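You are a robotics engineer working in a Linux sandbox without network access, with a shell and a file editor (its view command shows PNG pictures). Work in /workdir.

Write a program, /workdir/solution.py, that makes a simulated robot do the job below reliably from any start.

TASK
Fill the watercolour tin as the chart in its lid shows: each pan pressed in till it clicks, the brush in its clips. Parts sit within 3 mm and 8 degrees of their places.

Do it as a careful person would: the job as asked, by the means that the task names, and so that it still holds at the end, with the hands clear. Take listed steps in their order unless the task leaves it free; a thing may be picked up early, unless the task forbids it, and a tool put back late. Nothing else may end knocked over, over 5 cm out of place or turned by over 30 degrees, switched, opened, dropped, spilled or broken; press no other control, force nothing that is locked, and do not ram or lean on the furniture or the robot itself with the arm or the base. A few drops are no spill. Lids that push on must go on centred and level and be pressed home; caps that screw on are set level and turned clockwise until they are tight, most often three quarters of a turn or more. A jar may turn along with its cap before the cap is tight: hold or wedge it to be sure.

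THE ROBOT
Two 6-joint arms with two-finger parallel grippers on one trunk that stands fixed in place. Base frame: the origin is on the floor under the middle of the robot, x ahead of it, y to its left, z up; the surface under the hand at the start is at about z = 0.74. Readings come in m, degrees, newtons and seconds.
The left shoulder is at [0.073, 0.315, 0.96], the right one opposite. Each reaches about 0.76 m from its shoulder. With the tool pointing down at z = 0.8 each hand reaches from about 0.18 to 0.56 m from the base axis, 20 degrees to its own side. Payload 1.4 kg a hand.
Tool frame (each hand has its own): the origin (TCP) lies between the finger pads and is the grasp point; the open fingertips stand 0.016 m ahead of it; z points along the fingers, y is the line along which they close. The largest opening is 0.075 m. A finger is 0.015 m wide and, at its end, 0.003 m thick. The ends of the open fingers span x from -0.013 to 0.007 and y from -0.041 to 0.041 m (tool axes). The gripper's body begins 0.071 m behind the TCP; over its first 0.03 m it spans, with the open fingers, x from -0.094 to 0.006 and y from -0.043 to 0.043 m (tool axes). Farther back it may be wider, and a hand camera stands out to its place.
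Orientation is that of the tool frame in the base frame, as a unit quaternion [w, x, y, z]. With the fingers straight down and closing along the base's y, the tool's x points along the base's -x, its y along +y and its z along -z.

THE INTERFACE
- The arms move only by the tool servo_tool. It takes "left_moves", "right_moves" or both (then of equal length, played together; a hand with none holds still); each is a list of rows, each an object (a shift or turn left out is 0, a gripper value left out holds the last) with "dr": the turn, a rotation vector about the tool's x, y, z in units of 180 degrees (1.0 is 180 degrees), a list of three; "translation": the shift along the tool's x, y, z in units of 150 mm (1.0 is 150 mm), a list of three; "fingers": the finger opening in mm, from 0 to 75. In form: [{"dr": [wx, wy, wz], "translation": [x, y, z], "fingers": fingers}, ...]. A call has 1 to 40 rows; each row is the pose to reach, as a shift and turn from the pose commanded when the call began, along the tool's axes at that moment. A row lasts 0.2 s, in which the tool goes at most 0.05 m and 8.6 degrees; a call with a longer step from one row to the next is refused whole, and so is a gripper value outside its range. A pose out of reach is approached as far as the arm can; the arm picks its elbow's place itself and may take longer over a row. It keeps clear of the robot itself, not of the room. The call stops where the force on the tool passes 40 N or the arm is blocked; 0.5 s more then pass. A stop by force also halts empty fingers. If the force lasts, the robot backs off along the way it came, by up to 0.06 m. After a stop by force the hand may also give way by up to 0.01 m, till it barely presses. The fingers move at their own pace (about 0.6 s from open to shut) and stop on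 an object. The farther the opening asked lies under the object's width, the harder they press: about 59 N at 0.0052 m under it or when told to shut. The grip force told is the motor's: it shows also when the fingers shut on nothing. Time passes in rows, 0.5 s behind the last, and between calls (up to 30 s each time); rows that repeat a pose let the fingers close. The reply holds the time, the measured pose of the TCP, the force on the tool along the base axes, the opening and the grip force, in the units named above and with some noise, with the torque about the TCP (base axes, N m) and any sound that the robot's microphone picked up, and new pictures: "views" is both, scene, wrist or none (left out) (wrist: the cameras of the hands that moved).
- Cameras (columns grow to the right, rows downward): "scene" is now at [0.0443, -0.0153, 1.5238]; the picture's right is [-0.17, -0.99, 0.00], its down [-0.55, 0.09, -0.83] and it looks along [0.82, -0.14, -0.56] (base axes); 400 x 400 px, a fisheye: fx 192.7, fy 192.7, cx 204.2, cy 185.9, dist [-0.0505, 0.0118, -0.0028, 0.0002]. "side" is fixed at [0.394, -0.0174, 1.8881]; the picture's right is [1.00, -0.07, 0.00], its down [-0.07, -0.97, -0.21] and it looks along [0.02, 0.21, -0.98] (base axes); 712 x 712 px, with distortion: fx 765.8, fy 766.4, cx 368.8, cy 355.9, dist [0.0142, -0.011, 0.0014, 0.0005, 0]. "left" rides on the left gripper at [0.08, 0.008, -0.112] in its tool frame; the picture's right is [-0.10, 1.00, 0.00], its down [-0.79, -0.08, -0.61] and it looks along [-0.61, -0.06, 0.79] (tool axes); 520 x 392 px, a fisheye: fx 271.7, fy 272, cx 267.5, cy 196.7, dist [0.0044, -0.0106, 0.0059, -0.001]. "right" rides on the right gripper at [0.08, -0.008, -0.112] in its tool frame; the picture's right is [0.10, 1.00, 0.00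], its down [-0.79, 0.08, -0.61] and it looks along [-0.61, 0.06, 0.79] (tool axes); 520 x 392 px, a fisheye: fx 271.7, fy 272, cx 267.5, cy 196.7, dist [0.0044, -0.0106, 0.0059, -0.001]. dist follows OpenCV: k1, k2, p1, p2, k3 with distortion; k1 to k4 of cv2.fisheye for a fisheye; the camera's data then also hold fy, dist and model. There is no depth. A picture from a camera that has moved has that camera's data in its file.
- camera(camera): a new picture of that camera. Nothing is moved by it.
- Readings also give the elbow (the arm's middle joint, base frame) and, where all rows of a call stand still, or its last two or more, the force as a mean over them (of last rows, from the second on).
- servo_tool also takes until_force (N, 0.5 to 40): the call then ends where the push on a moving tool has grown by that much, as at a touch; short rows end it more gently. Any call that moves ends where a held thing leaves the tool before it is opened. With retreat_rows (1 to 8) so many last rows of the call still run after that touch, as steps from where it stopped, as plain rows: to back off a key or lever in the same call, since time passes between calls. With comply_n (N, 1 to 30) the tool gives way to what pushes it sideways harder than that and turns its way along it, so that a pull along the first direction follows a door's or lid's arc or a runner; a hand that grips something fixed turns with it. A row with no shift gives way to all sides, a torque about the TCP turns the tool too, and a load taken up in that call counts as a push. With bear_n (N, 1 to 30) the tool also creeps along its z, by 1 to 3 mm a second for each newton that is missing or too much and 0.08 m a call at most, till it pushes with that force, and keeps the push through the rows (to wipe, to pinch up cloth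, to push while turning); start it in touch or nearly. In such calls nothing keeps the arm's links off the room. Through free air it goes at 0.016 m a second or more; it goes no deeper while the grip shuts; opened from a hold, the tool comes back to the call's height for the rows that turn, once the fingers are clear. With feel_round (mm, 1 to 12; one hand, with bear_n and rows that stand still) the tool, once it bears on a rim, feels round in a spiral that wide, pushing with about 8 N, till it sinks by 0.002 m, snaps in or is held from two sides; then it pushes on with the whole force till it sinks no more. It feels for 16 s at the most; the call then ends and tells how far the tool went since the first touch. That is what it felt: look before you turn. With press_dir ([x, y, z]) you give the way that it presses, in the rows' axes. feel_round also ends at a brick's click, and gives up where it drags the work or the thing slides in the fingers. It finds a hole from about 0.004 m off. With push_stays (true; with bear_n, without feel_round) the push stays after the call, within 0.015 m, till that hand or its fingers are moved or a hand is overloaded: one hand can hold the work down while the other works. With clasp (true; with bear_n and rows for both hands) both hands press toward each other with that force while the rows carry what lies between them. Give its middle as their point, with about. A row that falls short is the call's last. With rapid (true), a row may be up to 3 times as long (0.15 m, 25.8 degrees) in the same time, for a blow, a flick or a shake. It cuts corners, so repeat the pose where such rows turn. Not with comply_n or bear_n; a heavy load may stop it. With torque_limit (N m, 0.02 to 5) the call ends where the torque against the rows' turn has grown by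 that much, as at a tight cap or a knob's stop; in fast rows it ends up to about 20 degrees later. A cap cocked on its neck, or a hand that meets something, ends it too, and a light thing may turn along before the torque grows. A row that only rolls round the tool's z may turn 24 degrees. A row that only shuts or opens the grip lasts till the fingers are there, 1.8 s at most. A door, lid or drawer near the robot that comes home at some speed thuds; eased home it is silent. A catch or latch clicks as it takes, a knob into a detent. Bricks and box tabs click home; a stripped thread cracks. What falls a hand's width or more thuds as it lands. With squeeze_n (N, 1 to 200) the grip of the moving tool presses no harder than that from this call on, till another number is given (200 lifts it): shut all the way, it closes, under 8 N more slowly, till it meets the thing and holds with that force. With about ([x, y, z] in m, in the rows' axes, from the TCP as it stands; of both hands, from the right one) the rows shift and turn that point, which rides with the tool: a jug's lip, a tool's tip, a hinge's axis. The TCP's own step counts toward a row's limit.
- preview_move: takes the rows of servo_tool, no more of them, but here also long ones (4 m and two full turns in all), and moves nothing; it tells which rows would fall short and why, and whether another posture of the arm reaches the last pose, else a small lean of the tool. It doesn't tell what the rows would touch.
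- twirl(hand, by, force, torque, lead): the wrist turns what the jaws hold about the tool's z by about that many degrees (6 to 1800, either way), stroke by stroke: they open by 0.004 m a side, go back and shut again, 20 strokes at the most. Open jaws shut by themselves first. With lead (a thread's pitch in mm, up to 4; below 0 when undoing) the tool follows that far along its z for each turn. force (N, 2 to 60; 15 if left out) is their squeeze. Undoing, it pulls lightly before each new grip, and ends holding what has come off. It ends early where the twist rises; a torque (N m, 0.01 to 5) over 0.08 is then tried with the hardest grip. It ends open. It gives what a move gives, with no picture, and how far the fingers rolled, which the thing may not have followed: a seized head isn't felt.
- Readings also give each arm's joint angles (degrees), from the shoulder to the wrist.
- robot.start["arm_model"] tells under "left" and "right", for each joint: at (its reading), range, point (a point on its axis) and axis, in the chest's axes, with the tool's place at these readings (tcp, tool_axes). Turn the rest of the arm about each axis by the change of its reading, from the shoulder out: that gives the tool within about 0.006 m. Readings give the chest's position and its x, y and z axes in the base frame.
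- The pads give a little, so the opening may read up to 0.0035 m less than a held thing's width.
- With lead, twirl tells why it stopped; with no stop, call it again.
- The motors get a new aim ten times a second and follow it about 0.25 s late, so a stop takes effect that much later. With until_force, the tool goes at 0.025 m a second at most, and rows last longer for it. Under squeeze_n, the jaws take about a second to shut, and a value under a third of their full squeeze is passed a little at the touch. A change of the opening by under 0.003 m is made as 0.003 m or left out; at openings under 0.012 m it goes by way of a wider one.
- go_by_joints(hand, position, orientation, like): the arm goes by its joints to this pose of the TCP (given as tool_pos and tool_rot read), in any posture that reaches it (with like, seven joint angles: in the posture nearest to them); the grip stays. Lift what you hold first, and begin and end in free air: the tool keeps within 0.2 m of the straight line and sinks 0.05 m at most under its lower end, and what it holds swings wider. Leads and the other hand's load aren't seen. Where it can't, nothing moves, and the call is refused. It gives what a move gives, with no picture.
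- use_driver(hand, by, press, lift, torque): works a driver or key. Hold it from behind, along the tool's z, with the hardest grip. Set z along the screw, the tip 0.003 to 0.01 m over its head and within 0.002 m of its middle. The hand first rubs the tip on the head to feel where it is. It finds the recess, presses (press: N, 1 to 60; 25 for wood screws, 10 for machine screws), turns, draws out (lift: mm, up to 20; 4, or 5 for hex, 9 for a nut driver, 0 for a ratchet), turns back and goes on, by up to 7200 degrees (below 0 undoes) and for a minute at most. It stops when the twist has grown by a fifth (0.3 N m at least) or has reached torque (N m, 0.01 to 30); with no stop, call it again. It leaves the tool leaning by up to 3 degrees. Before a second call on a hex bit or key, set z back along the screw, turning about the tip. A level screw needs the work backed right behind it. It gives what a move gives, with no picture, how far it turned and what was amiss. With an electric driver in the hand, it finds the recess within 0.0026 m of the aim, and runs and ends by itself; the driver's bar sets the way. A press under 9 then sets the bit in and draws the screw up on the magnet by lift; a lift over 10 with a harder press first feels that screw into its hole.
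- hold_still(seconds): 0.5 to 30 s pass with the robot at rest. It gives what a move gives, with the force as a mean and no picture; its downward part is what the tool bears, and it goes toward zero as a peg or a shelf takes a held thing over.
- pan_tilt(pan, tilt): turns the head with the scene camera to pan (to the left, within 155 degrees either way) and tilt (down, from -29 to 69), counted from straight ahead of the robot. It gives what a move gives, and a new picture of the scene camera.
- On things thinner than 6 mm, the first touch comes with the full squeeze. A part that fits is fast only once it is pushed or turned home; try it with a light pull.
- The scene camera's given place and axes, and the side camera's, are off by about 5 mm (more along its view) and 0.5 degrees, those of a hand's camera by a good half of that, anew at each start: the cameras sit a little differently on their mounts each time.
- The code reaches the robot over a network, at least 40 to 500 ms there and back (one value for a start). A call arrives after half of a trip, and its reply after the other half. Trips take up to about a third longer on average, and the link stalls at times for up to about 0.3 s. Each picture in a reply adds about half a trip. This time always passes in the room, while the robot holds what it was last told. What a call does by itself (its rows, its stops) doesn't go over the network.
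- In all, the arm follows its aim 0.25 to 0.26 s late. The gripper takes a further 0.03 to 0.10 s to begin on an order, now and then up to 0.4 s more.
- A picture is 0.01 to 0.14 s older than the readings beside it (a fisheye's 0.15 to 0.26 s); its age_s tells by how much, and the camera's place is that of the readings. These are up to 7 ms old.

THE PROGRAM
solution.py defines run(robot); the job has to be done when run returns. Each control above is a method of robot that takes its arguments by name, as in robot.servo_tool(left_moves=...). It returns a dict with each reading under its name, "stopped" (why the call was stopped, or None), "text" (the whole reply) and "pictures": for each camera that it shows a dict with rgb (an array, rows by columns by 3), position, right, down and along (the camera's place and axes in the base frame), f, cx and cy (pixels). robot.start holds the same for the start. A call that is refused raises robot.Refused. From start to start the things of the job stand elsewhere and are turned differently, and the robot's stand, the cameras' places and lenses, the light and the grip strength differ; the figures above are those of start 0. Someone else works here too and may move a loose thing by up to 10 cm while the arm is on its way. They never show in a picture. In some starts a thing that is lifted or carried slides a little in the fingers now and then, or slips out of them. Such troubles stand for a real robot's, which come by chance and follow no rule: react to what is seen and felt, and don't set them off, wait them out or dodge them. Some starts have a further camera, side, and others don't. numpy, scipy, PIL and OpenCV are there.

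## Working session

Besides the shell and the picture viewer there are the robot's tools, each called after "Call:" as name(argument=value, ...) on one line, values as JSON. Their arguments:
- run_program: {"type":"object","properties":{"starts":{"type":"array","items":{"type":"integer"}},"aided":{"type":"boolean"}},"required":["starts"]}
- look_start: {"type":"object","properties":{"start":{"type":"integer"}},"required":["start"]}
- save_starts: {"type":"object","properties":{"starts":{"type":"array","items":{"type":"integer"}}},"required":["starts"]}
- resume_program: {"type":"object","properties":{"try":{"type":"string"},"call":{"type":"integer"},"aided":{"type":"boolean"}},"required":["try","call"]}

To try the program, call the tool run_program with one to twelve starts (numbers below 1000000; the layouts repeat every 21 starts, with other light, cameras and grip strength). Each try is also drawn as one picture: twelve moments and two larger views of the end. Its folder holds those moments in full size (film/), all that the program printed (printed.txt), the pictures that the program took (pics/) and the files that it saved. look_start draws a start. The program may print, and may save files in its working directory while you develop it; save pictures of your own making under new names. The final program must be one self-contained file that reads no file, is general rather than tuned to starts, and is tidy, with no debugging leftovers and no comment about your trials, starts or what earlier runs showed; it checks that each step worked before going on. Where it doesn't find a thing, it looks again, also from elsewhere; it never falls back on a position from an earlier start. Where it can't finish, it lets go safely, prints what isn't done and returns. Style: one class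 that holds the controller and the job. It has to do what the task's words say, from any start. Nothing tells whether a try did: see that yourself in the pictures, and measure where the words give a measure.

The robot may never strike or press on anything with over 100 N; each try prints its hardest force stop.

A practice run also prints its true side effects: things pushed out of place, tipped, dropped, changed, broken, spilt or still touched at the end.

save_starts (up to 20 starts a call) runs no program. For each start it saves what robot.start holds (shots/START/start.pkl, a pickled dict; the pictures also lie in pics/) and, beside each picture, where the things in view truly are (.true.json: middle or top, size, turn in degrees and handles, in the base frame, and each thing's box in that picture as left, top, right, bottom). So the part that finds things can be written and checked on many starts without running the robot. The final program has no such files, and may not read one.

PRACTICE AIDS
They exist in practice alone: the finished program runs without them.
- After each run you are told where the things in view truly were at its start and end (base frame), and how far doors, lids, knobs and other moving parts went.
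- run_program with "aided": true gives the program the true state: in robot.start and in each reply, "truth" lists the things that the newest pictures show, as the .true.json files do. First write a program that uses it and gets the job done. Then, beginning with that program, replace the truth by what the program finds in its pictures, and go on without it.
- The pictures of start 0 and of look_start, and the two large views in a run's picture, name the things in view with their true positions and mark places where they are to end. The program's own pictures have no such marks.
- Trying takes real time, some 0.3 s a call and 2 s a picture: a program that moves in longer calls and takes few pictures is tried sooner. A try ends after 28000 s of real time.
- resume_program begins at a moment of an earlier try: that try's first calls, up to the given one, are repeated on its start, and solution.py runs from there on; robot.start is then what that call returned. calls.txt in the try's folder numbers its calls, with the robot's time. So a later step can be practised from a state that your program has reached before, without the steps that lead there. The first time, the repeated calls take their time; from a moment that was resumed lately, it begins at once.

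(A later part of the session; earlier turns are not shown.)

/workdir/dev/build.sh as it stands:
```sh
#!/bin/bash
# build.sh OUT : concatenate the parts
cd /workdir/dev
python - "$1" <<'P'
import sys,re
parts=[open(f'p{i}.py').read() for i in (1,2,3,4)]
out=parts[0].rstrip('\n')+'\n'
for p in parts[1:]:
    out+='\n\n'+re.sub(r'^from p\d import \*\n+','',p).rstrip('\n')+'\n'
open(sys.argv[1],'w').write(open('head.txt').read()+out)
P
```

```bash
cd /workdir/dev; sed -n 400,760p p4.py
```

```text
                return None
        view.pose = self.tool(hand) @ self.mount[hand]
        tin = self.tin @ twist(-ARM_NOISE[:6] @ np.linalg.solve(noise, residuals(self.state)))
        if unit(place(view.pose) - place(tin @ CARD)) @ (tin @ CARD)[:3, 2] > 0.3 and not self.tries.any():
            self.chart += paint_costs(view, tin @ SQUARES)
        return tin

    def find_tin(self):
        """Look for the tin around its last place, then wherever the head sees something like it, then along the table."""
        for choice, roll in ((None, 0), (0, 60), (None, -60), (1, 0), (2, 0), (0, 0), (None, 90), (None, -90)):
            if choice is not None:
                self.use_head(choice)
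            if self.see_tin(self.look_at(place(self.tin), roll * DEG), True) is not None:
                return
        for y, roll in grid((0, 0.12, -0.12), (0, 70, -70)):
            if self.see_tin(self.look_at((self.edge - 0.18, y), roll * DEG), True) is not None:
                return
        raise RuntimeError("the tin is not to be found")

    def use_head(self, choice=0):
        """Get the hands out of the way and look for the tin and the table's far edge with the head."""
        hand = self.hand
        self.use(None)
        view = self.head_view()
        self.edge = far_edge(view)
        self.cabinet = cabinet_end(view, self.edge)
        even_out(view)
        self.loosen_tin(0.03, search_tin(view, self.edge)[choice])
        self.use(hand)

    def on_table(self, points):
        return (points[:, 0] > self.edge - 0.42) & (points[:, 0] < self.edge) & (np.abs(points[:, 1]) < 0.48)

    def in_tin(self, points):
        return (np.abs(apply(inverse(self.tin), points)[:, :2]) < (0.104, 0.047)).all(1)

    def masked(self, view, inside):
        """A copy of the view for finding things inside the tin or beside it, with the rest of the tin masked."""
        view, (tray, lid) = copy(view), self.boxes
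        view.free, view.tin, view.ground, view.sought, view.wells = view.free.copy(), self.tin, WOOD, range(WOOD), []
        piled = [place(pan.pose) for pan in self.pans if pan.pose[2, 3] > TABLE + 0.017]
        seated = [box for box in self.seated_boxes() if all(norm(place(box[0]) - at) > 0.04 for at in piled)]
        cover_boxes(view, [lid] + (seated if inside else [tray]))
        if inside:
            empty = [slot for slot in range(len(WELLS)) if slot not in self.seated]
            view.ground, view.sought = WHITE, [self.colours()[slot] for slot in empty if self.tries[slot]]
            view.wells = shift(0.001 * UP) @ self.tin @ WELLS[empty]
        return view

    def tray_views(self):
        """Views of the tray from three sides, with the lid and the loose things masked."""
        for roll, lean, along in ((75, 0, 0.04), (0, 28, 0), (-75, 0, -0.04)):
            view = self.look_at(place(self.tin @ shift((along, 0, 0))), roll * DEG, lean)
            view.tin, view.ground, view.wells = self.see_tin(view), WHITE, []
            if view.tin is not None:
                cover_boxes(view, self.boxes[1:] + self.loose_boxes())
                yield view

    def loose_boxes(self, but=None):
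        return [(thing.pose, thing.half) for thing in self.pans + [self.brush] if thing and thing is not but]

    def seated_boxes(self):
        return [(self.tin @ GOALS[slot], BRUSH if slot == BRUSH_SLOT else PAN) for slot in self.seated]

    def is_loose(self, sighting):
        """Whether a sighting is of something else than a seated pan."""
        return all(beside(sighting, place(pose)) > 0.004 or turn_between(sighting.pose, pose) > 25 * DEG
                   for pose, _ in self.seated_boxes())

    def take_stock(self, view, around=None):
        """Note the pans and the brush that the view shows, or just those around a point, and forget what has gone."""
        def wanted(points):
            return self.on_table(points) & (True if around is None else norm(points - around) < 0.13)

        self.see_tin(view)
        table, tray = self.masked(view, False), self.masked(view, True)
        fit = find_brush(tray, wanted) if BRUSH_SLOT not in self.seated else None
        if fit:
            self.note_brush(fit.pose, norm(place(fit.pose) - place(view.pose)))
        brush = [(self.brush.pose, BRUSH)] if self.brush else []
        cover_boxes(table, brush)
        cover_boxes(tray, brush + [(self.tin @ pose, half) for pose, half in TIN_PARTS[:4]])
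        sightings = find_pans(table, lambda points: wanted(points) & ~self.in_tin(points))
        sightings += filter(self.is_loose, find_pans(tray, lambda points: wanted(points) & self.in_tin(points)))
        unseen = [pan for pan in self.pans if pan is not self.load]
        for sighting in sightings:
            same = [pan for pan in unseen if beside(sighting, place(pan.pose)) < 0.011
                    and norm(place(pan.pose) - place(sighting.pose)) < 0.025]
            if not same:
                same = [new_pan(sighting.pose)]
                self.pans += same
            unseen = [pan for pan in unseen if pan is not same[0]]
            self.note(same[0], sighting)
        for pan in unseen:
            if wanted(place(pan.pose)[None])[0] and norm(place(pan.pose) - place(view.pose)) < 0.31:
                twin = any(norm(place(pan.pose) - place(other.pose)) < 0.014 for other in self.pans if other is not pan)
                if twin or not self.measure(pan, view):
                    self.forget(pan)

    def note_brush(self, pose, distance):
        """Keep the closest sighting of the brush, and where the rests are if it lies on them."""
        if not self.brush or distance < self.brush.distance or norm(place(pose) - place(self.brush.pose)) > 0.02:
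            self.brush = SimpleNamespace(half=BRUSH, turns=BRUSH_TURNS, pose=pose, distance=distance, tries=0)
            if not self.tries[BRUSH_SLOT] and pose[2, 3] > TABLE + 0.016:
                self.rests = [(pose @ shift((x, 0, -0.01)), np.array([0.004, 0.009, 0.01])) for x in (-0.033, 0.033)]

    def note(self, pan, sighting):
        """Add a sighting to what is known of a pan, which rests at one of a few levels."""
        if pan.flat and resting(sighting.pose)[2] > DEG:
            sighting = judge_pans(sighting.view, refit_pan(sighting.view, resting(sighting.pose)[0])[None])[0]
        pan.sightings = pan.sightings[-6:] + [sighting]
        pose, sightings = fuse(pan.sightings)
        pan.pose, pan.colour = nearest_turn(pose, PAN_TURNS, pan.pose), pan.past + sum(s.colour for s in sightings)
        eye = place(sighting.view.pose)
        line = unit(place(sightings[-1].pose) - eye)
        point = eye + line * (line @ (place(pose) - eye))
        bottom, tilted = underside(frame(pose[:3, :3], point)), resting(pose)[2] > DEG
        if self.in_tin(point[None])[0]:
            on_others = any(norm(place(other) - point) < 0.022 for other, _ in self.seated_boxes())
            level = np.clip(bottom, 0.005 if tilted else 0.006, 0.017 if on_others else 0.006 if tilted else 0.008)
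        else:
            level = min(0, BOARD, key=lambda level: abs(level - bottom) + pan.flat * level)
        pan.pose[:3, 3] = point + (0.7 if tilted else 0.9) * line * (level - bottom) / line[2]
        for slot in set(range(len(WELLS))) - self.seated:
            if self.in_well(pan, slot):
                well = nearest_turn(self.tin @ WELLS[slot], PAN_TURNS, pan.pose)
                limit = np.array([0, 0, 5 * DEG, 0.0015, 0.0015, 0])
                pan.pose = shift(0.002 * UP) @ well @ twist(np.clip(untwist(inverse(well) @ pan.pose), -limit, limit))

    def forget(self, thing):
        self.pans = [pan for pan in self.pans if pan is not thing]
        if thing is self.brush:
            self.brush = None

    def measure(self, thing, view, confirmed=False):
        """Bring a thing's pose up to date from a close view, unless that is blocked. Tells whether it is still there."""
        at = place(thing.pose)
        inside = self.in_tin(at[None])[0]
        view = self.masked(view, inside)
        if in_sight(view, project(view, apply(thing.pose, CORNERS * thing.half * 0.7))).mean() < 0.5:
            return True
        if thing is self.brush:
            fit = refit_brush(view, thing.pose)
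            if fit.sides > 25:
                thing.pose = fit.pose
            return fit.sides > 12
        starts = [thing.pose]
        if thing.sightings and not inside and not thing.flat:
            line = at - place(thing.sightings[-1].view.pose)
            starts = [shift(line * (level - underside(thing.pose)) / line[2]) @ thing.pose for level in (0, BOARD)]
        sightings = [judge_pans(view, refit_pan(view, start, lift=0.0003)[None])[0] for start in starts]
        if confirmed or certainty(thing.colour) > 2.5:
            sightings = [s for s in sightings if s.straight > 0.35 and s.misfit < 0.45]
        else:
            sightings = [s for s in sightings if is_pan(s)]
        sightings += find_pans(view, lambda points: norm(points - at) < 0.02)
        sightings = [s for s in sightings if beside(s, at) < 0.012 and s.colour[thing.colour.argmin()] < 5]
        if not sightings:
            return False
        costs = [s.cost + 0.3 * (turn_between(s.pose, thing.pose) > 15 * DEG)
                 for s in judge_pans(view, np.array([s.pose for s in sightings]))]
        sighting = sightings[np.argmin(costs)]
        sighting.colour *= 0.4
        self.note(thing, sighting)
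        return True

    def lose(self, thing, near, why):
        """Give up what is known of a thing, so that it is looked for anew."""
        self.forget(thing)
        self.plan_search(near)
        raise RuntimeError(why)

    def check_load(self):
        """Make sure that the fingers still hold their load; if it has turned in them, it needs another grasp."""
        load, gap = self.load, self.reply[self.hand + "_finger_gap"]
        if gap < 0.004:
            self.load, self.target = None, load.tool
            self.lose(load, place(self.tool(self.hand)), "the fingers do not hold the thing")
        load.precise &= abs(gap + 0.0015 - width(load, inverse(load.held))) < 0.0035

    def track_load(self, view):
        """See how the load sits in the fingers, and mask it."""
        load, tool = self.load, self.tool(self.hand)
        guess, across = tool @ load.grasped, np.abs(load.grasped[1, :3]) > 0.7
        spread = np.r_[np.where(across, 0.03 if load is self.brush else 0.01, 0.004), np.where(across, 0.0004, 0.0012)]
        if load is self.brush:
            fit = track_brush(view, guess, spread * (0.01, 0.7, 1, 3, 1, 0.7))
            if fit.sides > 9:
                load.held = inverse(tool) @ fit.pose
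        elif unit(place(view.pose) - place(guess)) @ guess[:3, 2] > 0.25:
            fit = track_paint(view, guess, load.colour.argmin(), spread)
            if fit.count > 7:
                load.held = inverse(tool) @ fit.pose
        cover(view, apply(inverse(view.pose) @ tool @ load.held, CORNERS * (load.half + 0.002)), 1)

    # ------------------------------------------------------------ planning

    def obstacles(self, but):
        """Everything that the hand must not touch on its way to a thing, as boxes."""
        room = [(shift((0.5, 0, TABLE - 0.103)), np.array([1, 1, 0.1])),
                (shift((self.edge + 0.195, self.cabinet + 1, 0)), np.array([0.2, 1, CABINET_TOP]))]
        tin = [(self.tin @ pose, half) for pose, half in TIN_PARTS] + self.boxes[1:]
        return ROBOT_BODY + room + tin + self.seated_boxes() + self.rests + self.loose_boxes(but)

    def rate(self, hand, thing, poses, grasps, extra=0.0, pressing=False):
        """The cost of each grasp (last axis) at each pose of a thing: the lower, the more room and the better the view."""
        tools = poses[..., None, :, :] @ grasps
        q = self.reach(hand, tools)
        slant = np.arccos(np.clip(tools[..., 2, :3] @ (0.55, 0, -0.835), -1, 1)) / DEG
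        cost = extra + 3 * np.exp(-np.abs(leeway(q)) / (5 * DEG)) + 3 * np.exp((JOINT_LOW[2] - q[..., 2]) / (10 * DEG))
        lowest = tools[..., 2, 3] + (tools[..., 2, :3] @ HAND_BODY[:, :3].T - HAND_BODY[:, 3]).min(-1)
        fine = (leeway(q) > 3 * DEG) & (lowest > TABLE + 0.003) & (np.abs(tools[..., 2, 1]) < 0.45)
        cost = np.where(fine, cost + (np.maximum(slant - 35, 0) / 20) ** 2 + 8 * tools[..., 2, 1] ** 2, np.inf)
        cost[cost > np.sort(cost, None)[:300][-1]] = np.inf
        boxes, lid = self.obstacles(thing), self.boxes[1:]
        widths = np.array([width(thing, grasp) for grasp in grasps])
        for size in np.unique(widths):
            these = np.isfinite(cost) & (widths == size)
            balls = hand_balls(size + 0.012)
            path = self.tool(hand, rise(q[these][:, None], np.array([0, 0.012, 0.03, 0.055, 0.085, 0.12])))
            room = clearance(path, balls, boxes).min(1)
            fingers, body = room[:, balls[:, 2] > -0.06].min(1), room[:, balls[:, 2] <= -0.06].min(1)
            body = np.minimum(body, clearance(path, balls, lid).min((1, 2)))
            cost[these] += np.where((fingers > -0.001) & (body > 0.001),
                                    3 * np.exp(-fingers / 0.002) + 8 * np.exp(-body / 0.005), np.inf)
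            if pressing:
                shut = clearance(shift(-0.003 * UP) @ path[:, 0], hand_balls(size - 0.002), self.seated_boxes())
                cost[these] += np.exp(np.minimum(0.0025 - shut.min(1), 0.003) / 0.001)
        these = np.isfinite(cost)
        above = self.tool(hand, rise(q[these][:, None], np.array([0.008, 0.03])))
        cost[these] += 2.5 * (clearance(above, SIGHT_LINE, lid).min(2) < 0).sum(1)
        room = self.body_room(hand, rise(q[these][:, None], np.array([0, 0.03, 0.06]))).min(1)
        cost[these] += np.where(room > 0.008, 30 * np.maximum(1 - room / BODY_ROOM, 0) ** 2, np.inf)
        for miss in self.misses:
            off = untwist(inverse(miss) @ tools[these])
            cost[these] += 4 * np.exp(-(norm(off[:, :3]) / (20 * DEG)) ** 2 - (norm(off[:, 3:]) / 0.03) ** 2)
        if pressing:
            lead = -18 * jacobian(self.base[hand], q[these])[:, 2] / STIFFNESS
            free = self.body_room(hand, q[these] + lead) > 0.008
            cost[these] += np.where(free, norm(lead[:, 3:] / (6 * DEG)) ** 2 + (lead[:, 1] / (7 * DEG)) ** 4, np.inf)
        return cost

    def handy(self, thing):
        """Whether a thing lies so plainly that it can be gripped precisely enough to go straight to its slot."""
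        return thing is self.brush or (thing.pose[2, 2] > np.cos(DEG) and not self.in_tin(place(thing.pose)[None])[0])

    def grasps(self, thing, plain, skewed=False):
        """The grasps for a thing, in its own frame, and what speaks against each."""
        if thing is self.brush:
            return BRUSH_GRASPS, 500 * np.abs(BRUSH_GRASPS[:, 1, 3])
        if plain or self.in_tin(place(thing.pose)[None])[0] and thing.pose[2, 2] > 0.9:
            grasps, extra = PAN_GRASPS, 3 * np.abs(PAN_GRASPS[:, 0, 1])
        else:
            axis = np.abs(thing.pose[2, :3]).argmax()
            up, across = np.eye(3)[axis] * np.sign(thing.pose[2, axis]), np.eye(3)[axis - 1]
            grasps = frame(np.stack([across, np.cross(up, across), up], 1)) @ DEEP_GRASPS
            extra = np.zeros(len(grasps))
        if skewed:
            turns, skews = frame(grasps[:, :3, :3]), spin(0, SKEWS[:, :1] * DEG) @ spin(2, SKEWS[:, 1:2] * DEG)
            return (turns @ skews @ inverse(turns) @ grasps).reshape(-1, 4, 4), (extra + SKEWS[:, 2:]).ravel()
        return grasps, extra

    def stops(self, thing, goal):
        """Poses on the free table where a thing can be set down, and the cost of taking it from each to its goal."""
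        spots = grid(self.edge - np.array([0.33, 0.295]), np.arange(-0.3, 0.31, 0.05), [TABLE + thing.half[2]])
        room = clearance(shift(spots + 0.02 * UP), np.zeros((1, 4)), self.obstacles(thing)[4:])[:, 0]
        stops = (shift(spots[room > thing.half.max() + 0.02])[:, None] @ spin(2, np.arange(0, 360, 30) * DEG)).reshape(-1, 4, 4)
        grasps, extra = self.grasps(thing, True)
        onward = np.full(len(stops), 30.0)
        for hand in self.base:
            put = self.rate(hand, thing, goal @ thing.turns, grasps, extra, True).min(0)
            best = np.argsort(put)[:2]
            onward = np.minimum(onward, self.rate(hand, thing, stops[:, None] @ thing.turns, grasps[best], put[best]).min((1, 2)))
        return stops, onward

    def offers(self, thing):
        """For each hand the grasps of a thing where it lies, with their costs; skewed ones only if there is need."""
        offers = []
        for skewed in (False, True):
            grasps, extra = self.grasps(thing, self.handy(thing), skewed)
            for hand in self.base:
                take = self.rate(hand, thing, thing.pose @ thing.turns, grasps, extra + 0.3 * (hand != self.hand))
                offers.append((hand, thing.turns[take.argmin(0)] @ grasps, take.min(0), self.handy(thing) and not skewed))
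            if min(take.min() for _, _, take, _ in offers) < 8:
                break
        return offers

    def plan(self, thing):
        """The best hand, grasp and pose to set the thing at: in its slot, or on the table to be taken anew from there.

        If the thing is in the hand already, only the pose is left to choose.
        """
        goal, plans = shift(0.003 * UP) @ self.tin @ GOALS[self.slot], []
        offers = [(self.hand, inverse(thing.held)[None], np.zeros(1), thing.precise)] if self.load else self.offers(thing)

        def consider(hand, grasps, poses, cost, **details):
            *where, which = np.unravel_index(cost.argmin(), cost.shape)
            plans.append(SimpleNamespace(cost=cost.min(), hand=hand, grasp=grasps[which], pose=poses[tuple(where)], **details))

        for hand, grasps, take, precise in offers:
            poses = goal @ thing.turns
            cost = self.rate(hand, thing, poses, squared(grasps), take + 60 * (not precise), True)
            consider(hand, grasps, poses, cost, final=True, precise=precise)
        if min(plan.cost for plan in plans) > 8:
            stops, onward = self.stops(thing, goal)
            postures = POSTURES[:1 if thing is self.brush else None]
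            leans = spin(0, postures[:, 0] * DEG) @ spin(1, postures[:, 1] * DEG)
            leans[:, 2, 3] = np.abs(leans[:, 2, :3]) @ thing.half - thing.half[2] + 0.0015
            poses = stops[:, None, None] @ leans[:, None] @ thing.turns
            for hand, grasps, take, precise in offers if len(stops) else []:
                best = np.argsort(take)[:60]
                extra = 4 + onward[:, None, None, None] + postures[:, 2, None, None] + take[best]
                cost = self.rate(hand, thing, poses, squared(grasps[best]), extra)
                consider(hand, grasps[best], poses, cost, final=False, precise=precise)
        plan = min(plans, key=lambda plan: plan.cost)
        if not np.isfinite(plan.cost):
            raise RuntimeError("there is no way to take the thing to its place")
        return plan

    def colours(self):
        """The paint that the chart shows for each well."""
        return linear_sum_assignment(self.chart)[1]

    def assign(self):
        """The loose thing for each slot that is still empty, as far as it is known."""
        colours = list(self.colours())
        left = [paint for paint in range(WHITE) if paint not in [colours[slot] for slot in self.seated - {BRUSH_SLOT}]]
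        costs = np.array([pan.colour - pan.colour.min() for pan in self.pans]).reshape(-1, WHITE)
        merits = np.array([3 + 0.2 * min(certainty(pan.colour), 25) - 0.2 * pan.tries for pan in self.pans])
        gains = merits[:, None] - costs[:, left] + 0.1 * np.isin(left, colours)
        pairs = [(i, left[k]) for i, k in zip(*linear_sum_assignment(np.maximum(gains, 0), True)) if gains[i, k] > 0]
        known = [paint for i, paint in pairs if certainty(costs[i]) > 2.5]
        no_doubt = not self.lookouts or all(paint in known or paint in colours for paint in left)
        things = {colours.index(paint): self.pans[i] for i, paint in pairs if paint in colours and (paint in known or no_doubt)}
        if self.brush and BRUSH_SLOT not in self.seated:
            things[BRUSH_SLOT] = self.brush
        return things

    # ------------------------------------------------------------ the steps of the job

    def prepare(self):
        """Calibrate the cameras and the arms on the tin, read its chart and look over the table."""
        for hand in self.base:
            side = 1 if hand == "left" else -1
            reference = backward(self.base[hand], shift((0.44, 0.3 * side, 0.79)) @ DOWN)
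            self.learn(lambda state: place(self.tool(hand, reference, state)) - (0.44, 0.3 * side, 0.792), 0.0025 ** 2 * np.eye(3))
            self.use(hand)
            self.find_mount()
        self.use_head()
        for hand in reversed(self.base):
            self.use(hand)
            self.find_tin()
            self.empties += map(tray_light, self.tray_views())
            for x, y in ((0.1, 0.13), (0.24, 0.13), (0.24, 0.29), (0.1, 0.29)):
                self.take_stock(self.look_at((self.edge - x, y if hand == "left" else -y)))
        for roll, along in grid((-100, -50, 0, 50, 100), (-0.05, 0.05)):
            if np.sort(self.chart, 1)[:, 1].min() > 7:
                break
            self.use("left" if self.tin[1, 3] > 0 else "right")
            self.see_tin(self.look_at(place(self.tin @ shift((along, 0.03, 0))), roll * DEG))
        self.plan_search(place(self.tin))
```

```bash
cd /workdir/dev; sed -n 760,1111p p4.py
```

```text
        self.plan_search(place(self.tin))

    def plan_search(self, near):
        """List the places to look at for a missing thing, the nearest first."""
        places = grid(self.edge - np.array([0.08, 0.21, 0.34]), np.arange(-0.4, 0.41, 0.16), (0, 80, -80))
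        places = sorted(places, key=lambda at: norm(at[:2] - near[:2]) + 0.15 * (at[2] != 0))
        self.lookouts, self.glances = [(near[0], near[1], roll) for roll in (0, 80, -80)] + places, 3

    def search_tray(self):
        """Look whether a pan that has been lost lies on the seated ones, or in the tray with its paint hidden."""
        things, sightings = self.assign(), []
        lost = [paint for slot, paint in enumerate(self.colours()) if self.tries[slot] and slot not in {*things, *self.seated}]
        if not lost or not self.empties:
            return
        self.pans = [pan for pan in self.pans
                     if any(pan is thing for thing in things.values()) or not self.in_tin(place(pan.pose)[None])[0]]
        for hand in sorted(self.base, key=lambda hand: hand != self.hand):
            self.use(hand)
            for view in self.tray_views():
                view.sought = lost
                found = find_bare_pans(view, self.empties) + find_pans(view, self.in_tin)
                sightings += [s for s in found if s.straight > 0.6 and s.colour[lost].min() < 3 and self.is_loose(s)]
        sightings.sort(key=lambda sighting: sighting.boxy - sighting.misfit)
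        if sightings and sightings[-1].boxy > 0.64:
            best = sightings.pop()
            pan = new_pan(best.pose, lost[best.colour[lost].argmin()])
            pan.sightings = [s for s in sightings if beside(s, place(best.pose)) < 0.015]
            self.note(pan, best)
            self.pans.append(pan)

    def inspect(self, thing):
        """Look at a thing again, from where it would be taken. Gives the thing for the slot, or None if that is full."""
        hand, grasps, take, _ = min(self.offers(thing), key=lambda offer: offer[2].min())
        roll = self.reach(hand, thing.pose @ grasps[take.argmin()])[5]
        if not np.isfinite(take.min()):
            hand, roll = "left" if thing.pose[1, 3] > 0 else "right", (self.tries[self.slot] % 3 - 1) * 70 * DEG
        self.use(hand)
        view = self.look_at(place(thing.pose), roll)
        if thing is self.brush and self.tries[BRUSH_SLOT] > 1 and self.in_clips(view):
            return self.seat(thing)
        self.take_stock(view, place(thing.pose))
        found = self.assign().get(self.slot)
        if not found or norm(place(found.pose) - place(thing.pose)) > 0.05:
            raise RuntimeError("the thing is not where it was, or has another colour")
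        return found

    def handle(self, thing):
        """Do with the thing for the present slot what its state calls for."""
        thing.tries += 1
        if thing is self.brush or certainty(thing.colour) > 2.5 or not self.lookouts:
            self.plan_search(place(thing.pose))
        if thing is not self.brush and self.in_well(thing, self.slot):
            if self.pokes[self.slot] < 1 + (self.slot in self.clicked):
                return self.poke(thing)
            if self.slot in self.clicked:
                return self.seat(thing)
        thing = self.inspect(thing)
        if thing:
            self.fetch(thing)

    def approach(self, thing, plan):
        """Bring the open fingers down around a thing, measuring it on the way. Tells whether the plan has held good."""
        self.use(plan.hand)
        planned, held = thing.pose, inverse(plan.grasp)
        self.head_for(planned @ plan.grasp, 0.035, width(thing, plan.grasp) + 0.012)
        above = np.abs(planned[2, :3]) @ thing.half + planned[2, 3] - apply(planned @ plan.grasp, [0.016 * UP])[0, 2]
        for hover, slack, confirmed in ((min(above, 0.018) + 0.006, 0.002, False), (0.004, 0.001, True)):
            if not self.measure(thing, self.view(), confirmed):
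                self.lose(thing, place(planned), "the thing is not where it was")
            change = untwist(inverse(planned) @ thing.pose)
            if norm(change[:3]) > 12 * DEG or norm(change[3:]) > 0.012 or leeway(self.reach(self.hand, thing.pose @ plan.grasp)) < 0:
                return False
            self.line_up(thing.pose, held, hover, slack)
        for attempt in range(2):
            if attempt:
                self.line_up(thing.pose, held, 0.004, 0.001)
            self.sink(thing.pose, held)
            height = (self.tool(self.hand) @ held)[2, 3] - thing.pose[2, 3]
            thing.precise = plan.precise and self.handy(thing) and -0.002 < height < 0.003
            if -0.002 < height < 0.003:
                break
        if height > 0.005:
            self.misses.append(thing.pose @ plan.grasp)
        return height <= 0.005

    def fetch(self, thing):
        """Take a thing into the fingers."""
        for _ in range(3):
            plan = self.plan(thing)
            if self.approach(thing, plan):
                break
        else:
            raise RuntimeError("the thing lies otherwise than it seemed")
        thing.tool = self.tool(self.hand)
        self.pressed = thing if thing is not self.brush and self.in_well(thing, self.slot) else None
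        self.grip(0)
        thing.held = thing.grasped = inverse(squared((inverse(thing.pose) @ thing.tool)[None])[0])
        self.load, self.pressed, thing.attempts, thing.flat, self.pokes[self.slot] = thing, None, 0, False, 0
        if self.slot in self.seated:
            return self.let_go()
        self.check_load()
        if not (self.in_tin(place(thing.pose)[None])[0] and self.lifts_tin()):
            return self.clicked.discard(self.slot)
        if thing is not self.brush and norm(place(thing.pose) - place(self.tin @ WELLS[self.slot])) < WELL_PITCH / 2:
            self.seat(thing)
        self.let_go()

    def lifts_tin(self):
        """Pull lightly at the load. If it is fast and does not come away from the tin, ease off again."""
        q, tool = self.joints(self.hand), self.tool(self.hand)
        self.follow(list(rise(q, np.linspace(0.003, 0.018, 5))))
        view, spot = self.view(), apply(inverse(self.tin), [place(tool)])
        guesses = self.tin, self.tool(self.hand) @ inverse(tool) @ self.tin
        fit = max((track_tin(view, guess, self.state[LID_STATE]) for guess in guesses), key=lambda fit: fit.score)
        if self.tool(self.hand)[2, 3] - apply(fit.pose if fit.good else self.tin, spot)[0, 2] > 0.005:
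            return False
        self.sink(tool, np.eye(4))
        self.loosen_tin(0.003)
        return True

    def deliver(self):
        """Carry the load to its slot and press it home, or set it down on the table for another grasp."""
        thing = self.load
        thing.attempts += 1
        thing.precise &= thing.attempts < 3
        plan = self.plan(thing)
        view = self.look_at(place(plan.pose), self.reach(self.hand, plan.pose @ plan.grasp)[5])
        self.loosen_tin(0.001)
        if not plan.final:
            self.take_stock(view, place(plan.pose))
        elif self.see_tin(view) is None:
            self.find_tin()
        plan = self.plan(thing)
        self.head_for(plan.pose @ plan.grasp, 0.03)
        if plan.final:
            self.insert(thing, plan.pose)
        else:
            self.line_up(plan.pose, thing.held, 0.008, 0.003)
            self.sink(shift(-0.001 * UP) @ plan.pose, thing.held)
            thing.flat = True
        self.let_go()

    def insert(self, thing, pose):
        """Lower the load into its slot and press on it.

        If a pan catches on an edge, try a little nearer to the camera and a little farther, as distance is seen least
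        well, and then with another grasp. If the brush lies off centre, lift it and allow for that.
        """
        self.insertions[self.slot] += 1
        hovers, offset = ((0.016, 0.0015), (0.0085, 0.0008), (0.0085, 0.0007)), np.zeros(3)
        for attempt in range(3):
            self.lower(thing, pose, hovers[attempt > 0:], offset)
            self.check_load()
            if thing is self.brush:
                self.press((6, 11))
                fit = self.see_clips(self.view())
                if not fit or not fit.ends or abs(fit.off) < 0.0015 or attempt == 2:
                    return
                offset = offset - fit.off * self.tin[:3, 0]
            else:
                entered = self.press(CLICK_FORCES)
                fingers_first = apply(inverse(thing.held), FINGERTIP)[:, 2].min() < -0.001
                if self.slot in self.clicked or fingers_first or (entered and self.insertions[self.slot] % 2 == 0):
                    return
                step = 0.004 if self.insertions[self.slot] % 3 == 0 else 0.0025
                offset = (step if attempt else -step) * unit(self.tool(self.hand)[:3, 0] * (1, 1, 0))
            self.back_off()
        thing.precise = False
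        raise RuntimeError("the pan does not go into its well")

    def lower(self, thing, pose, hovers, offset=(0, 0, 0)):
        """Line the hand up over the slot, looking again at each height, and lower it; once more if it strays."""
        self.pressed = None if thing is self.brush else thing
        for tolerance in (0.0025, 0.0035, 0.005):
            for hover, slack in hovers:
                tin = self.see_tin(self.view())
                goal = nearest_turn((self.tin if tin is None else tin) @ GOALS[self.slot], thing.turns, pose)
                if norm(place(goal) - place(pose)) > 0.012:
                    raise RuntimeError("the tin has moved")
                goal = shift(offset) @ goal
                self.line_up(goal, thing.held, hover, slack)
            self.sink(goal, thing.held)
            if self.slot in self.seated or norm(place(self.tool(self.hand) @ thing.held)[:2] - place(goal)[:2]) < tolerance:
                return
            self.back_off()
            hovers = hovers[-1:]
        raise RuntimeError("the hand keeps straying from the slot")

    def in_well(self, pan, slot):
        """Whether a pan lies in or on a well."""
        off = untwist(inverse(nearest_turn(self.tin @ WELLS[slot], PAN_TURNS, pan.pose)) @ pan.pose)
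        return norm(off[3:5]) < 0.0065 and abs(off[5]) < 0.008 and norm(off[:2]) < 35 * DEG and abs(off[2]) < 12 * DEG

    def see_clips(self, view):
        """The brush with how far along its clips it is off its place, if the view shows it in them."""
        tin = self.see_tin(view)
        if tin is None:
            return None
        view.free = view.bare
        fit = track_brush(view, tin @ CLIPS, (1e-5, 1e-5, 0.03, 0.01, 0.003, 0.0002))
        fit.off, aside, _ = place(inverse(tin) @ fit.pose) - place(CLIPS)
        return fit if fit.sides > 12 and abs(aside) < 0.003 else None

    def in_clips(self, view):
        """Whether the view shows the brush in its clips, centred and the right way round."""
        fit = self.see_clips(view)
        return fit and fit.sides > 25 and fit.ends == 2 and abs(fit.off) < 0.0024

    def poke(self, pan):
        """Press a pan that lies in its well home with the fingertips."""
        self.pokes[self.slot] += 1
        poses = self.tin @ WELLS[self.slot] @ PAN_TURNS
        costs = np.array([self.rate(hand, pan, poses, PAN_POKES, 2.0 * (hand != self.hand), True) for hand in self.base])
        which, turn, tool = np.unravel_index(costs.argmin(), costs.shape)
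        if not np.isfinite(costs.min()):
            raise RuntimeError("there is no way to press the pan home")
        self.use(list(self.base)[which])
        pan.held = inverse(PAN_POKES[tool])
        self.head_for(poses[turn] @ PAN_POKES[tool], 0.03, 0.012)
        self.lower(pan, poses[turn], ((0.012, 0.002), (0.008, 0.0012)))
        self.press(CLICK_FORCES)
        self.review(pan)

    def seat(self, thing):
        """Count the thing in the present slot as done. Work on a pan may have upset the brush, if that is in."""
        if BRUSH_SLOT in self.seated:
            self.seated.remove(BRUSH_SLOT)
            self.note_brush(self.tin @ CLIPS, np.inf)
        self.seated.add(self.slot)
        self.clicked.add(self.slot)
        self.checked = False
        self.forget(thing)

    def unseat(self, slot):
        """Count a pan that had clicked home as loose again."""
        self.seated.remove(slot)
        self.pokes[slot] = 0
        self.pans.append(new_pan(self.tin @ WELLS[slot], self.colours()[slot]))

    def check_wells(self):
        """Look whether the pans that count as done are still in their wells; one that is not is looked for anew."""
        bare = sum((bare_wells(view, self.colours()) for view in self.tray_views()), np.zeros(len(WELLS)))
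        for slot in self.seated.intersection(np.flatnonzero(bare > 0).tolist()):
            self.seated.remove(slot)
            self.clicked.discard(slot)
            self.plan_search(place(self.tin @ WELLS[slot]))
        self.checked = True

    def let_go(self):
        """Open the fingers and see how the load lies then."""
        thing, self.load = self.load, None
        thing.pose = resting(self.tool(self.hand) @ thing.held)[0]
        if self.slot not in self.seated:
            q = self.joints(self.hand)
            self.play([q + self.lead(q, True, 0)])
        self.grip(self.reply[self.hand + "_finger_gap"] + 0.009)
        self.review(thing)

    def review(self, thing):
        """Measure a thing anew after touching it, unless it has clicked home."""
        self.pressed = None
        if self.slot in self.seated:
            return
        self.plan_search(place(thing.pose))
        if thing is self.brush:
            thing.distance = np.inf
        else:
            thing.sightings, thing.past = [], np.minimum(thing.colour - thing.colour.min(), 8)
        view = self.look_at(place(thing.pose), self.joints(self.hand)[5])
        if thing is self.brush and self.in_clips(view):
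            self.seat(thing)
        else:
            self.take_stock(view, place(thing.pose))

    def recover(self):
        """After a failed step: lift the hand, settle its aim and see whether it still has its load."""
        self.pressed = None
        if self.load and self.slot in self.seated:
            self.let_go()
        self.follow(self.climb(self.joints(self.hand)))
        self.anchor(self.hand)
        if self.load:
            self.check_load()

    def advance(self):
        """Do the next piece of work. Tells whether there was any."""
        empty = [slot for slot in range(len(GOALS)) if slot not in self.seated and self.tries[slot] < 16]
        things = self.assign()
        ready = [slot for slot in empty if slot in things and (slot != BRUSH_SLOT or len(empty) == 1 or not self.lookouts)]

        def urgency(slot):
            at = place(things[slot].pose)
            far_side = at[1] * (1 if self.hand == "right" else -1) > 0
            return self.tries[slot] // 4, slot == BRUSH_SLOT, not self.in_tin(at[None])[0], slot != self.slot, far_side

        if self.load:
            self.deliver()
        elif ready and not (self.glances > 0 and self.slot in empty and self.slot not in things):
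            self.slot = min(ready, key=urgency)
            self.tries[self.slot] += 1
            self.handle(things[self.slot])
        elif empty and self.lookouts:
            x, y, roll = self.lookouts.pop(0)
            self.glances -= 1
            if abs(y) > 0.1:
                self.use("left" if y > 0 else "right")
            self.take_stock(self.look_at((x, y), roll * DEG))
            if (self.glances == 0 and self.tries[self.slot or 0] % 4) or not self.lookouts:
                self.search_tray()
        elif not self.checked:
            self.check_wells()
        else:
            return False
        return True

    def attempt(self, step, *arguments):
        """Take a step, first recovering if the last one failed. Gives its result, or True if it fails."""
        self.target = None
        try:
            if self.failed and self.hand:
                self.recover()
            self.failed = False
            return step(*arguments)
        except (RuntimeError, ValueError, self.robot.Refused) as trouble:
            print("A step failed:", trouble)
            self.misses += [] if self.target is None else [self.target]
            self.failed = True
            return True

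    def set_aside(self):
        """Put the load down on the table."""
        if self.load:
            self.load.attempts = 3
            self.deliver()

    def run(self):
        for _ in range(3):
            if not self.attempt(self.prepare):
                break
        for _ in range(0 if self.failed else 150):
            if not self.attempt(self.advance):
                break
        for step in (self.set_aside, lambda: self.use(None)):
            if self.attempt(step):
                self.attempt(step)
        names = [NAMES[paint] + " pan" for paint in self.colours()] + ["brush"]
        missing = [name for slot, name in enumerate(names) if slot not in self.seated]
        print("Not in place: " + ", ".join(missing) if missing else "The tin is filled.")


def run(robot):
    Job(robot).run()
```

```bash
cd /workdir; dev/build.sh /workdir/solution.py; python -c "import ast;ast.parse(open('solution.py').read())"; cp solution.py dev/v10/solution_058.py; grep -n "2\.7" solution.py; head -30 solution.py
```

```text
583:    return (costs[range(len(WELLS)), paints] - costs[:, WHITE] - 2.7) * in_sight(view, uv).all(1)
"""Fill a watercolour tin as the chart in its lid shows.

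The hand cameras find the tin, the pans and the brush. Each view of the tin also calibrates the arm that took it.
A thing is gripped, lined up over its slot by eye and pressed home: a pan counts as done once it has clicked, the
brush once it is seen in its clips. What cannot go straight to its slot is set down and gripped anew.
"""
from copy import copy
from types import SimpleNamespace

import cv2
import numpy as np
from scipy.optimize import linear_sum_assignment
from scipy.spatial.transform import Rotation

DEG = np.pi / 180
UP = np.array([0.0, 0.0, 1.0])
TABLE, CABINET_TOP = 0.74, 0.852
SAFE_HEIGHT = 0.872


# ---------------------------------------------------------------- geometry

def frame(rotation=np.eye(3), origin=(0, 0, 0)):
    """Homogeneous transform(s) from rotation(s) and origin(s)."""
    rotation, origin = np.asarray(rotation, float), np.asarray(origin, float)
    T = np.zeros(np.broadcast_shapes(rotation.shape[:-2], origin.shape[:-1]) + (4, 4))
    T[..., :3, :3], T[..., :3, 3], T[..., 3, 3] = rotation, origin, 1
    return T
```

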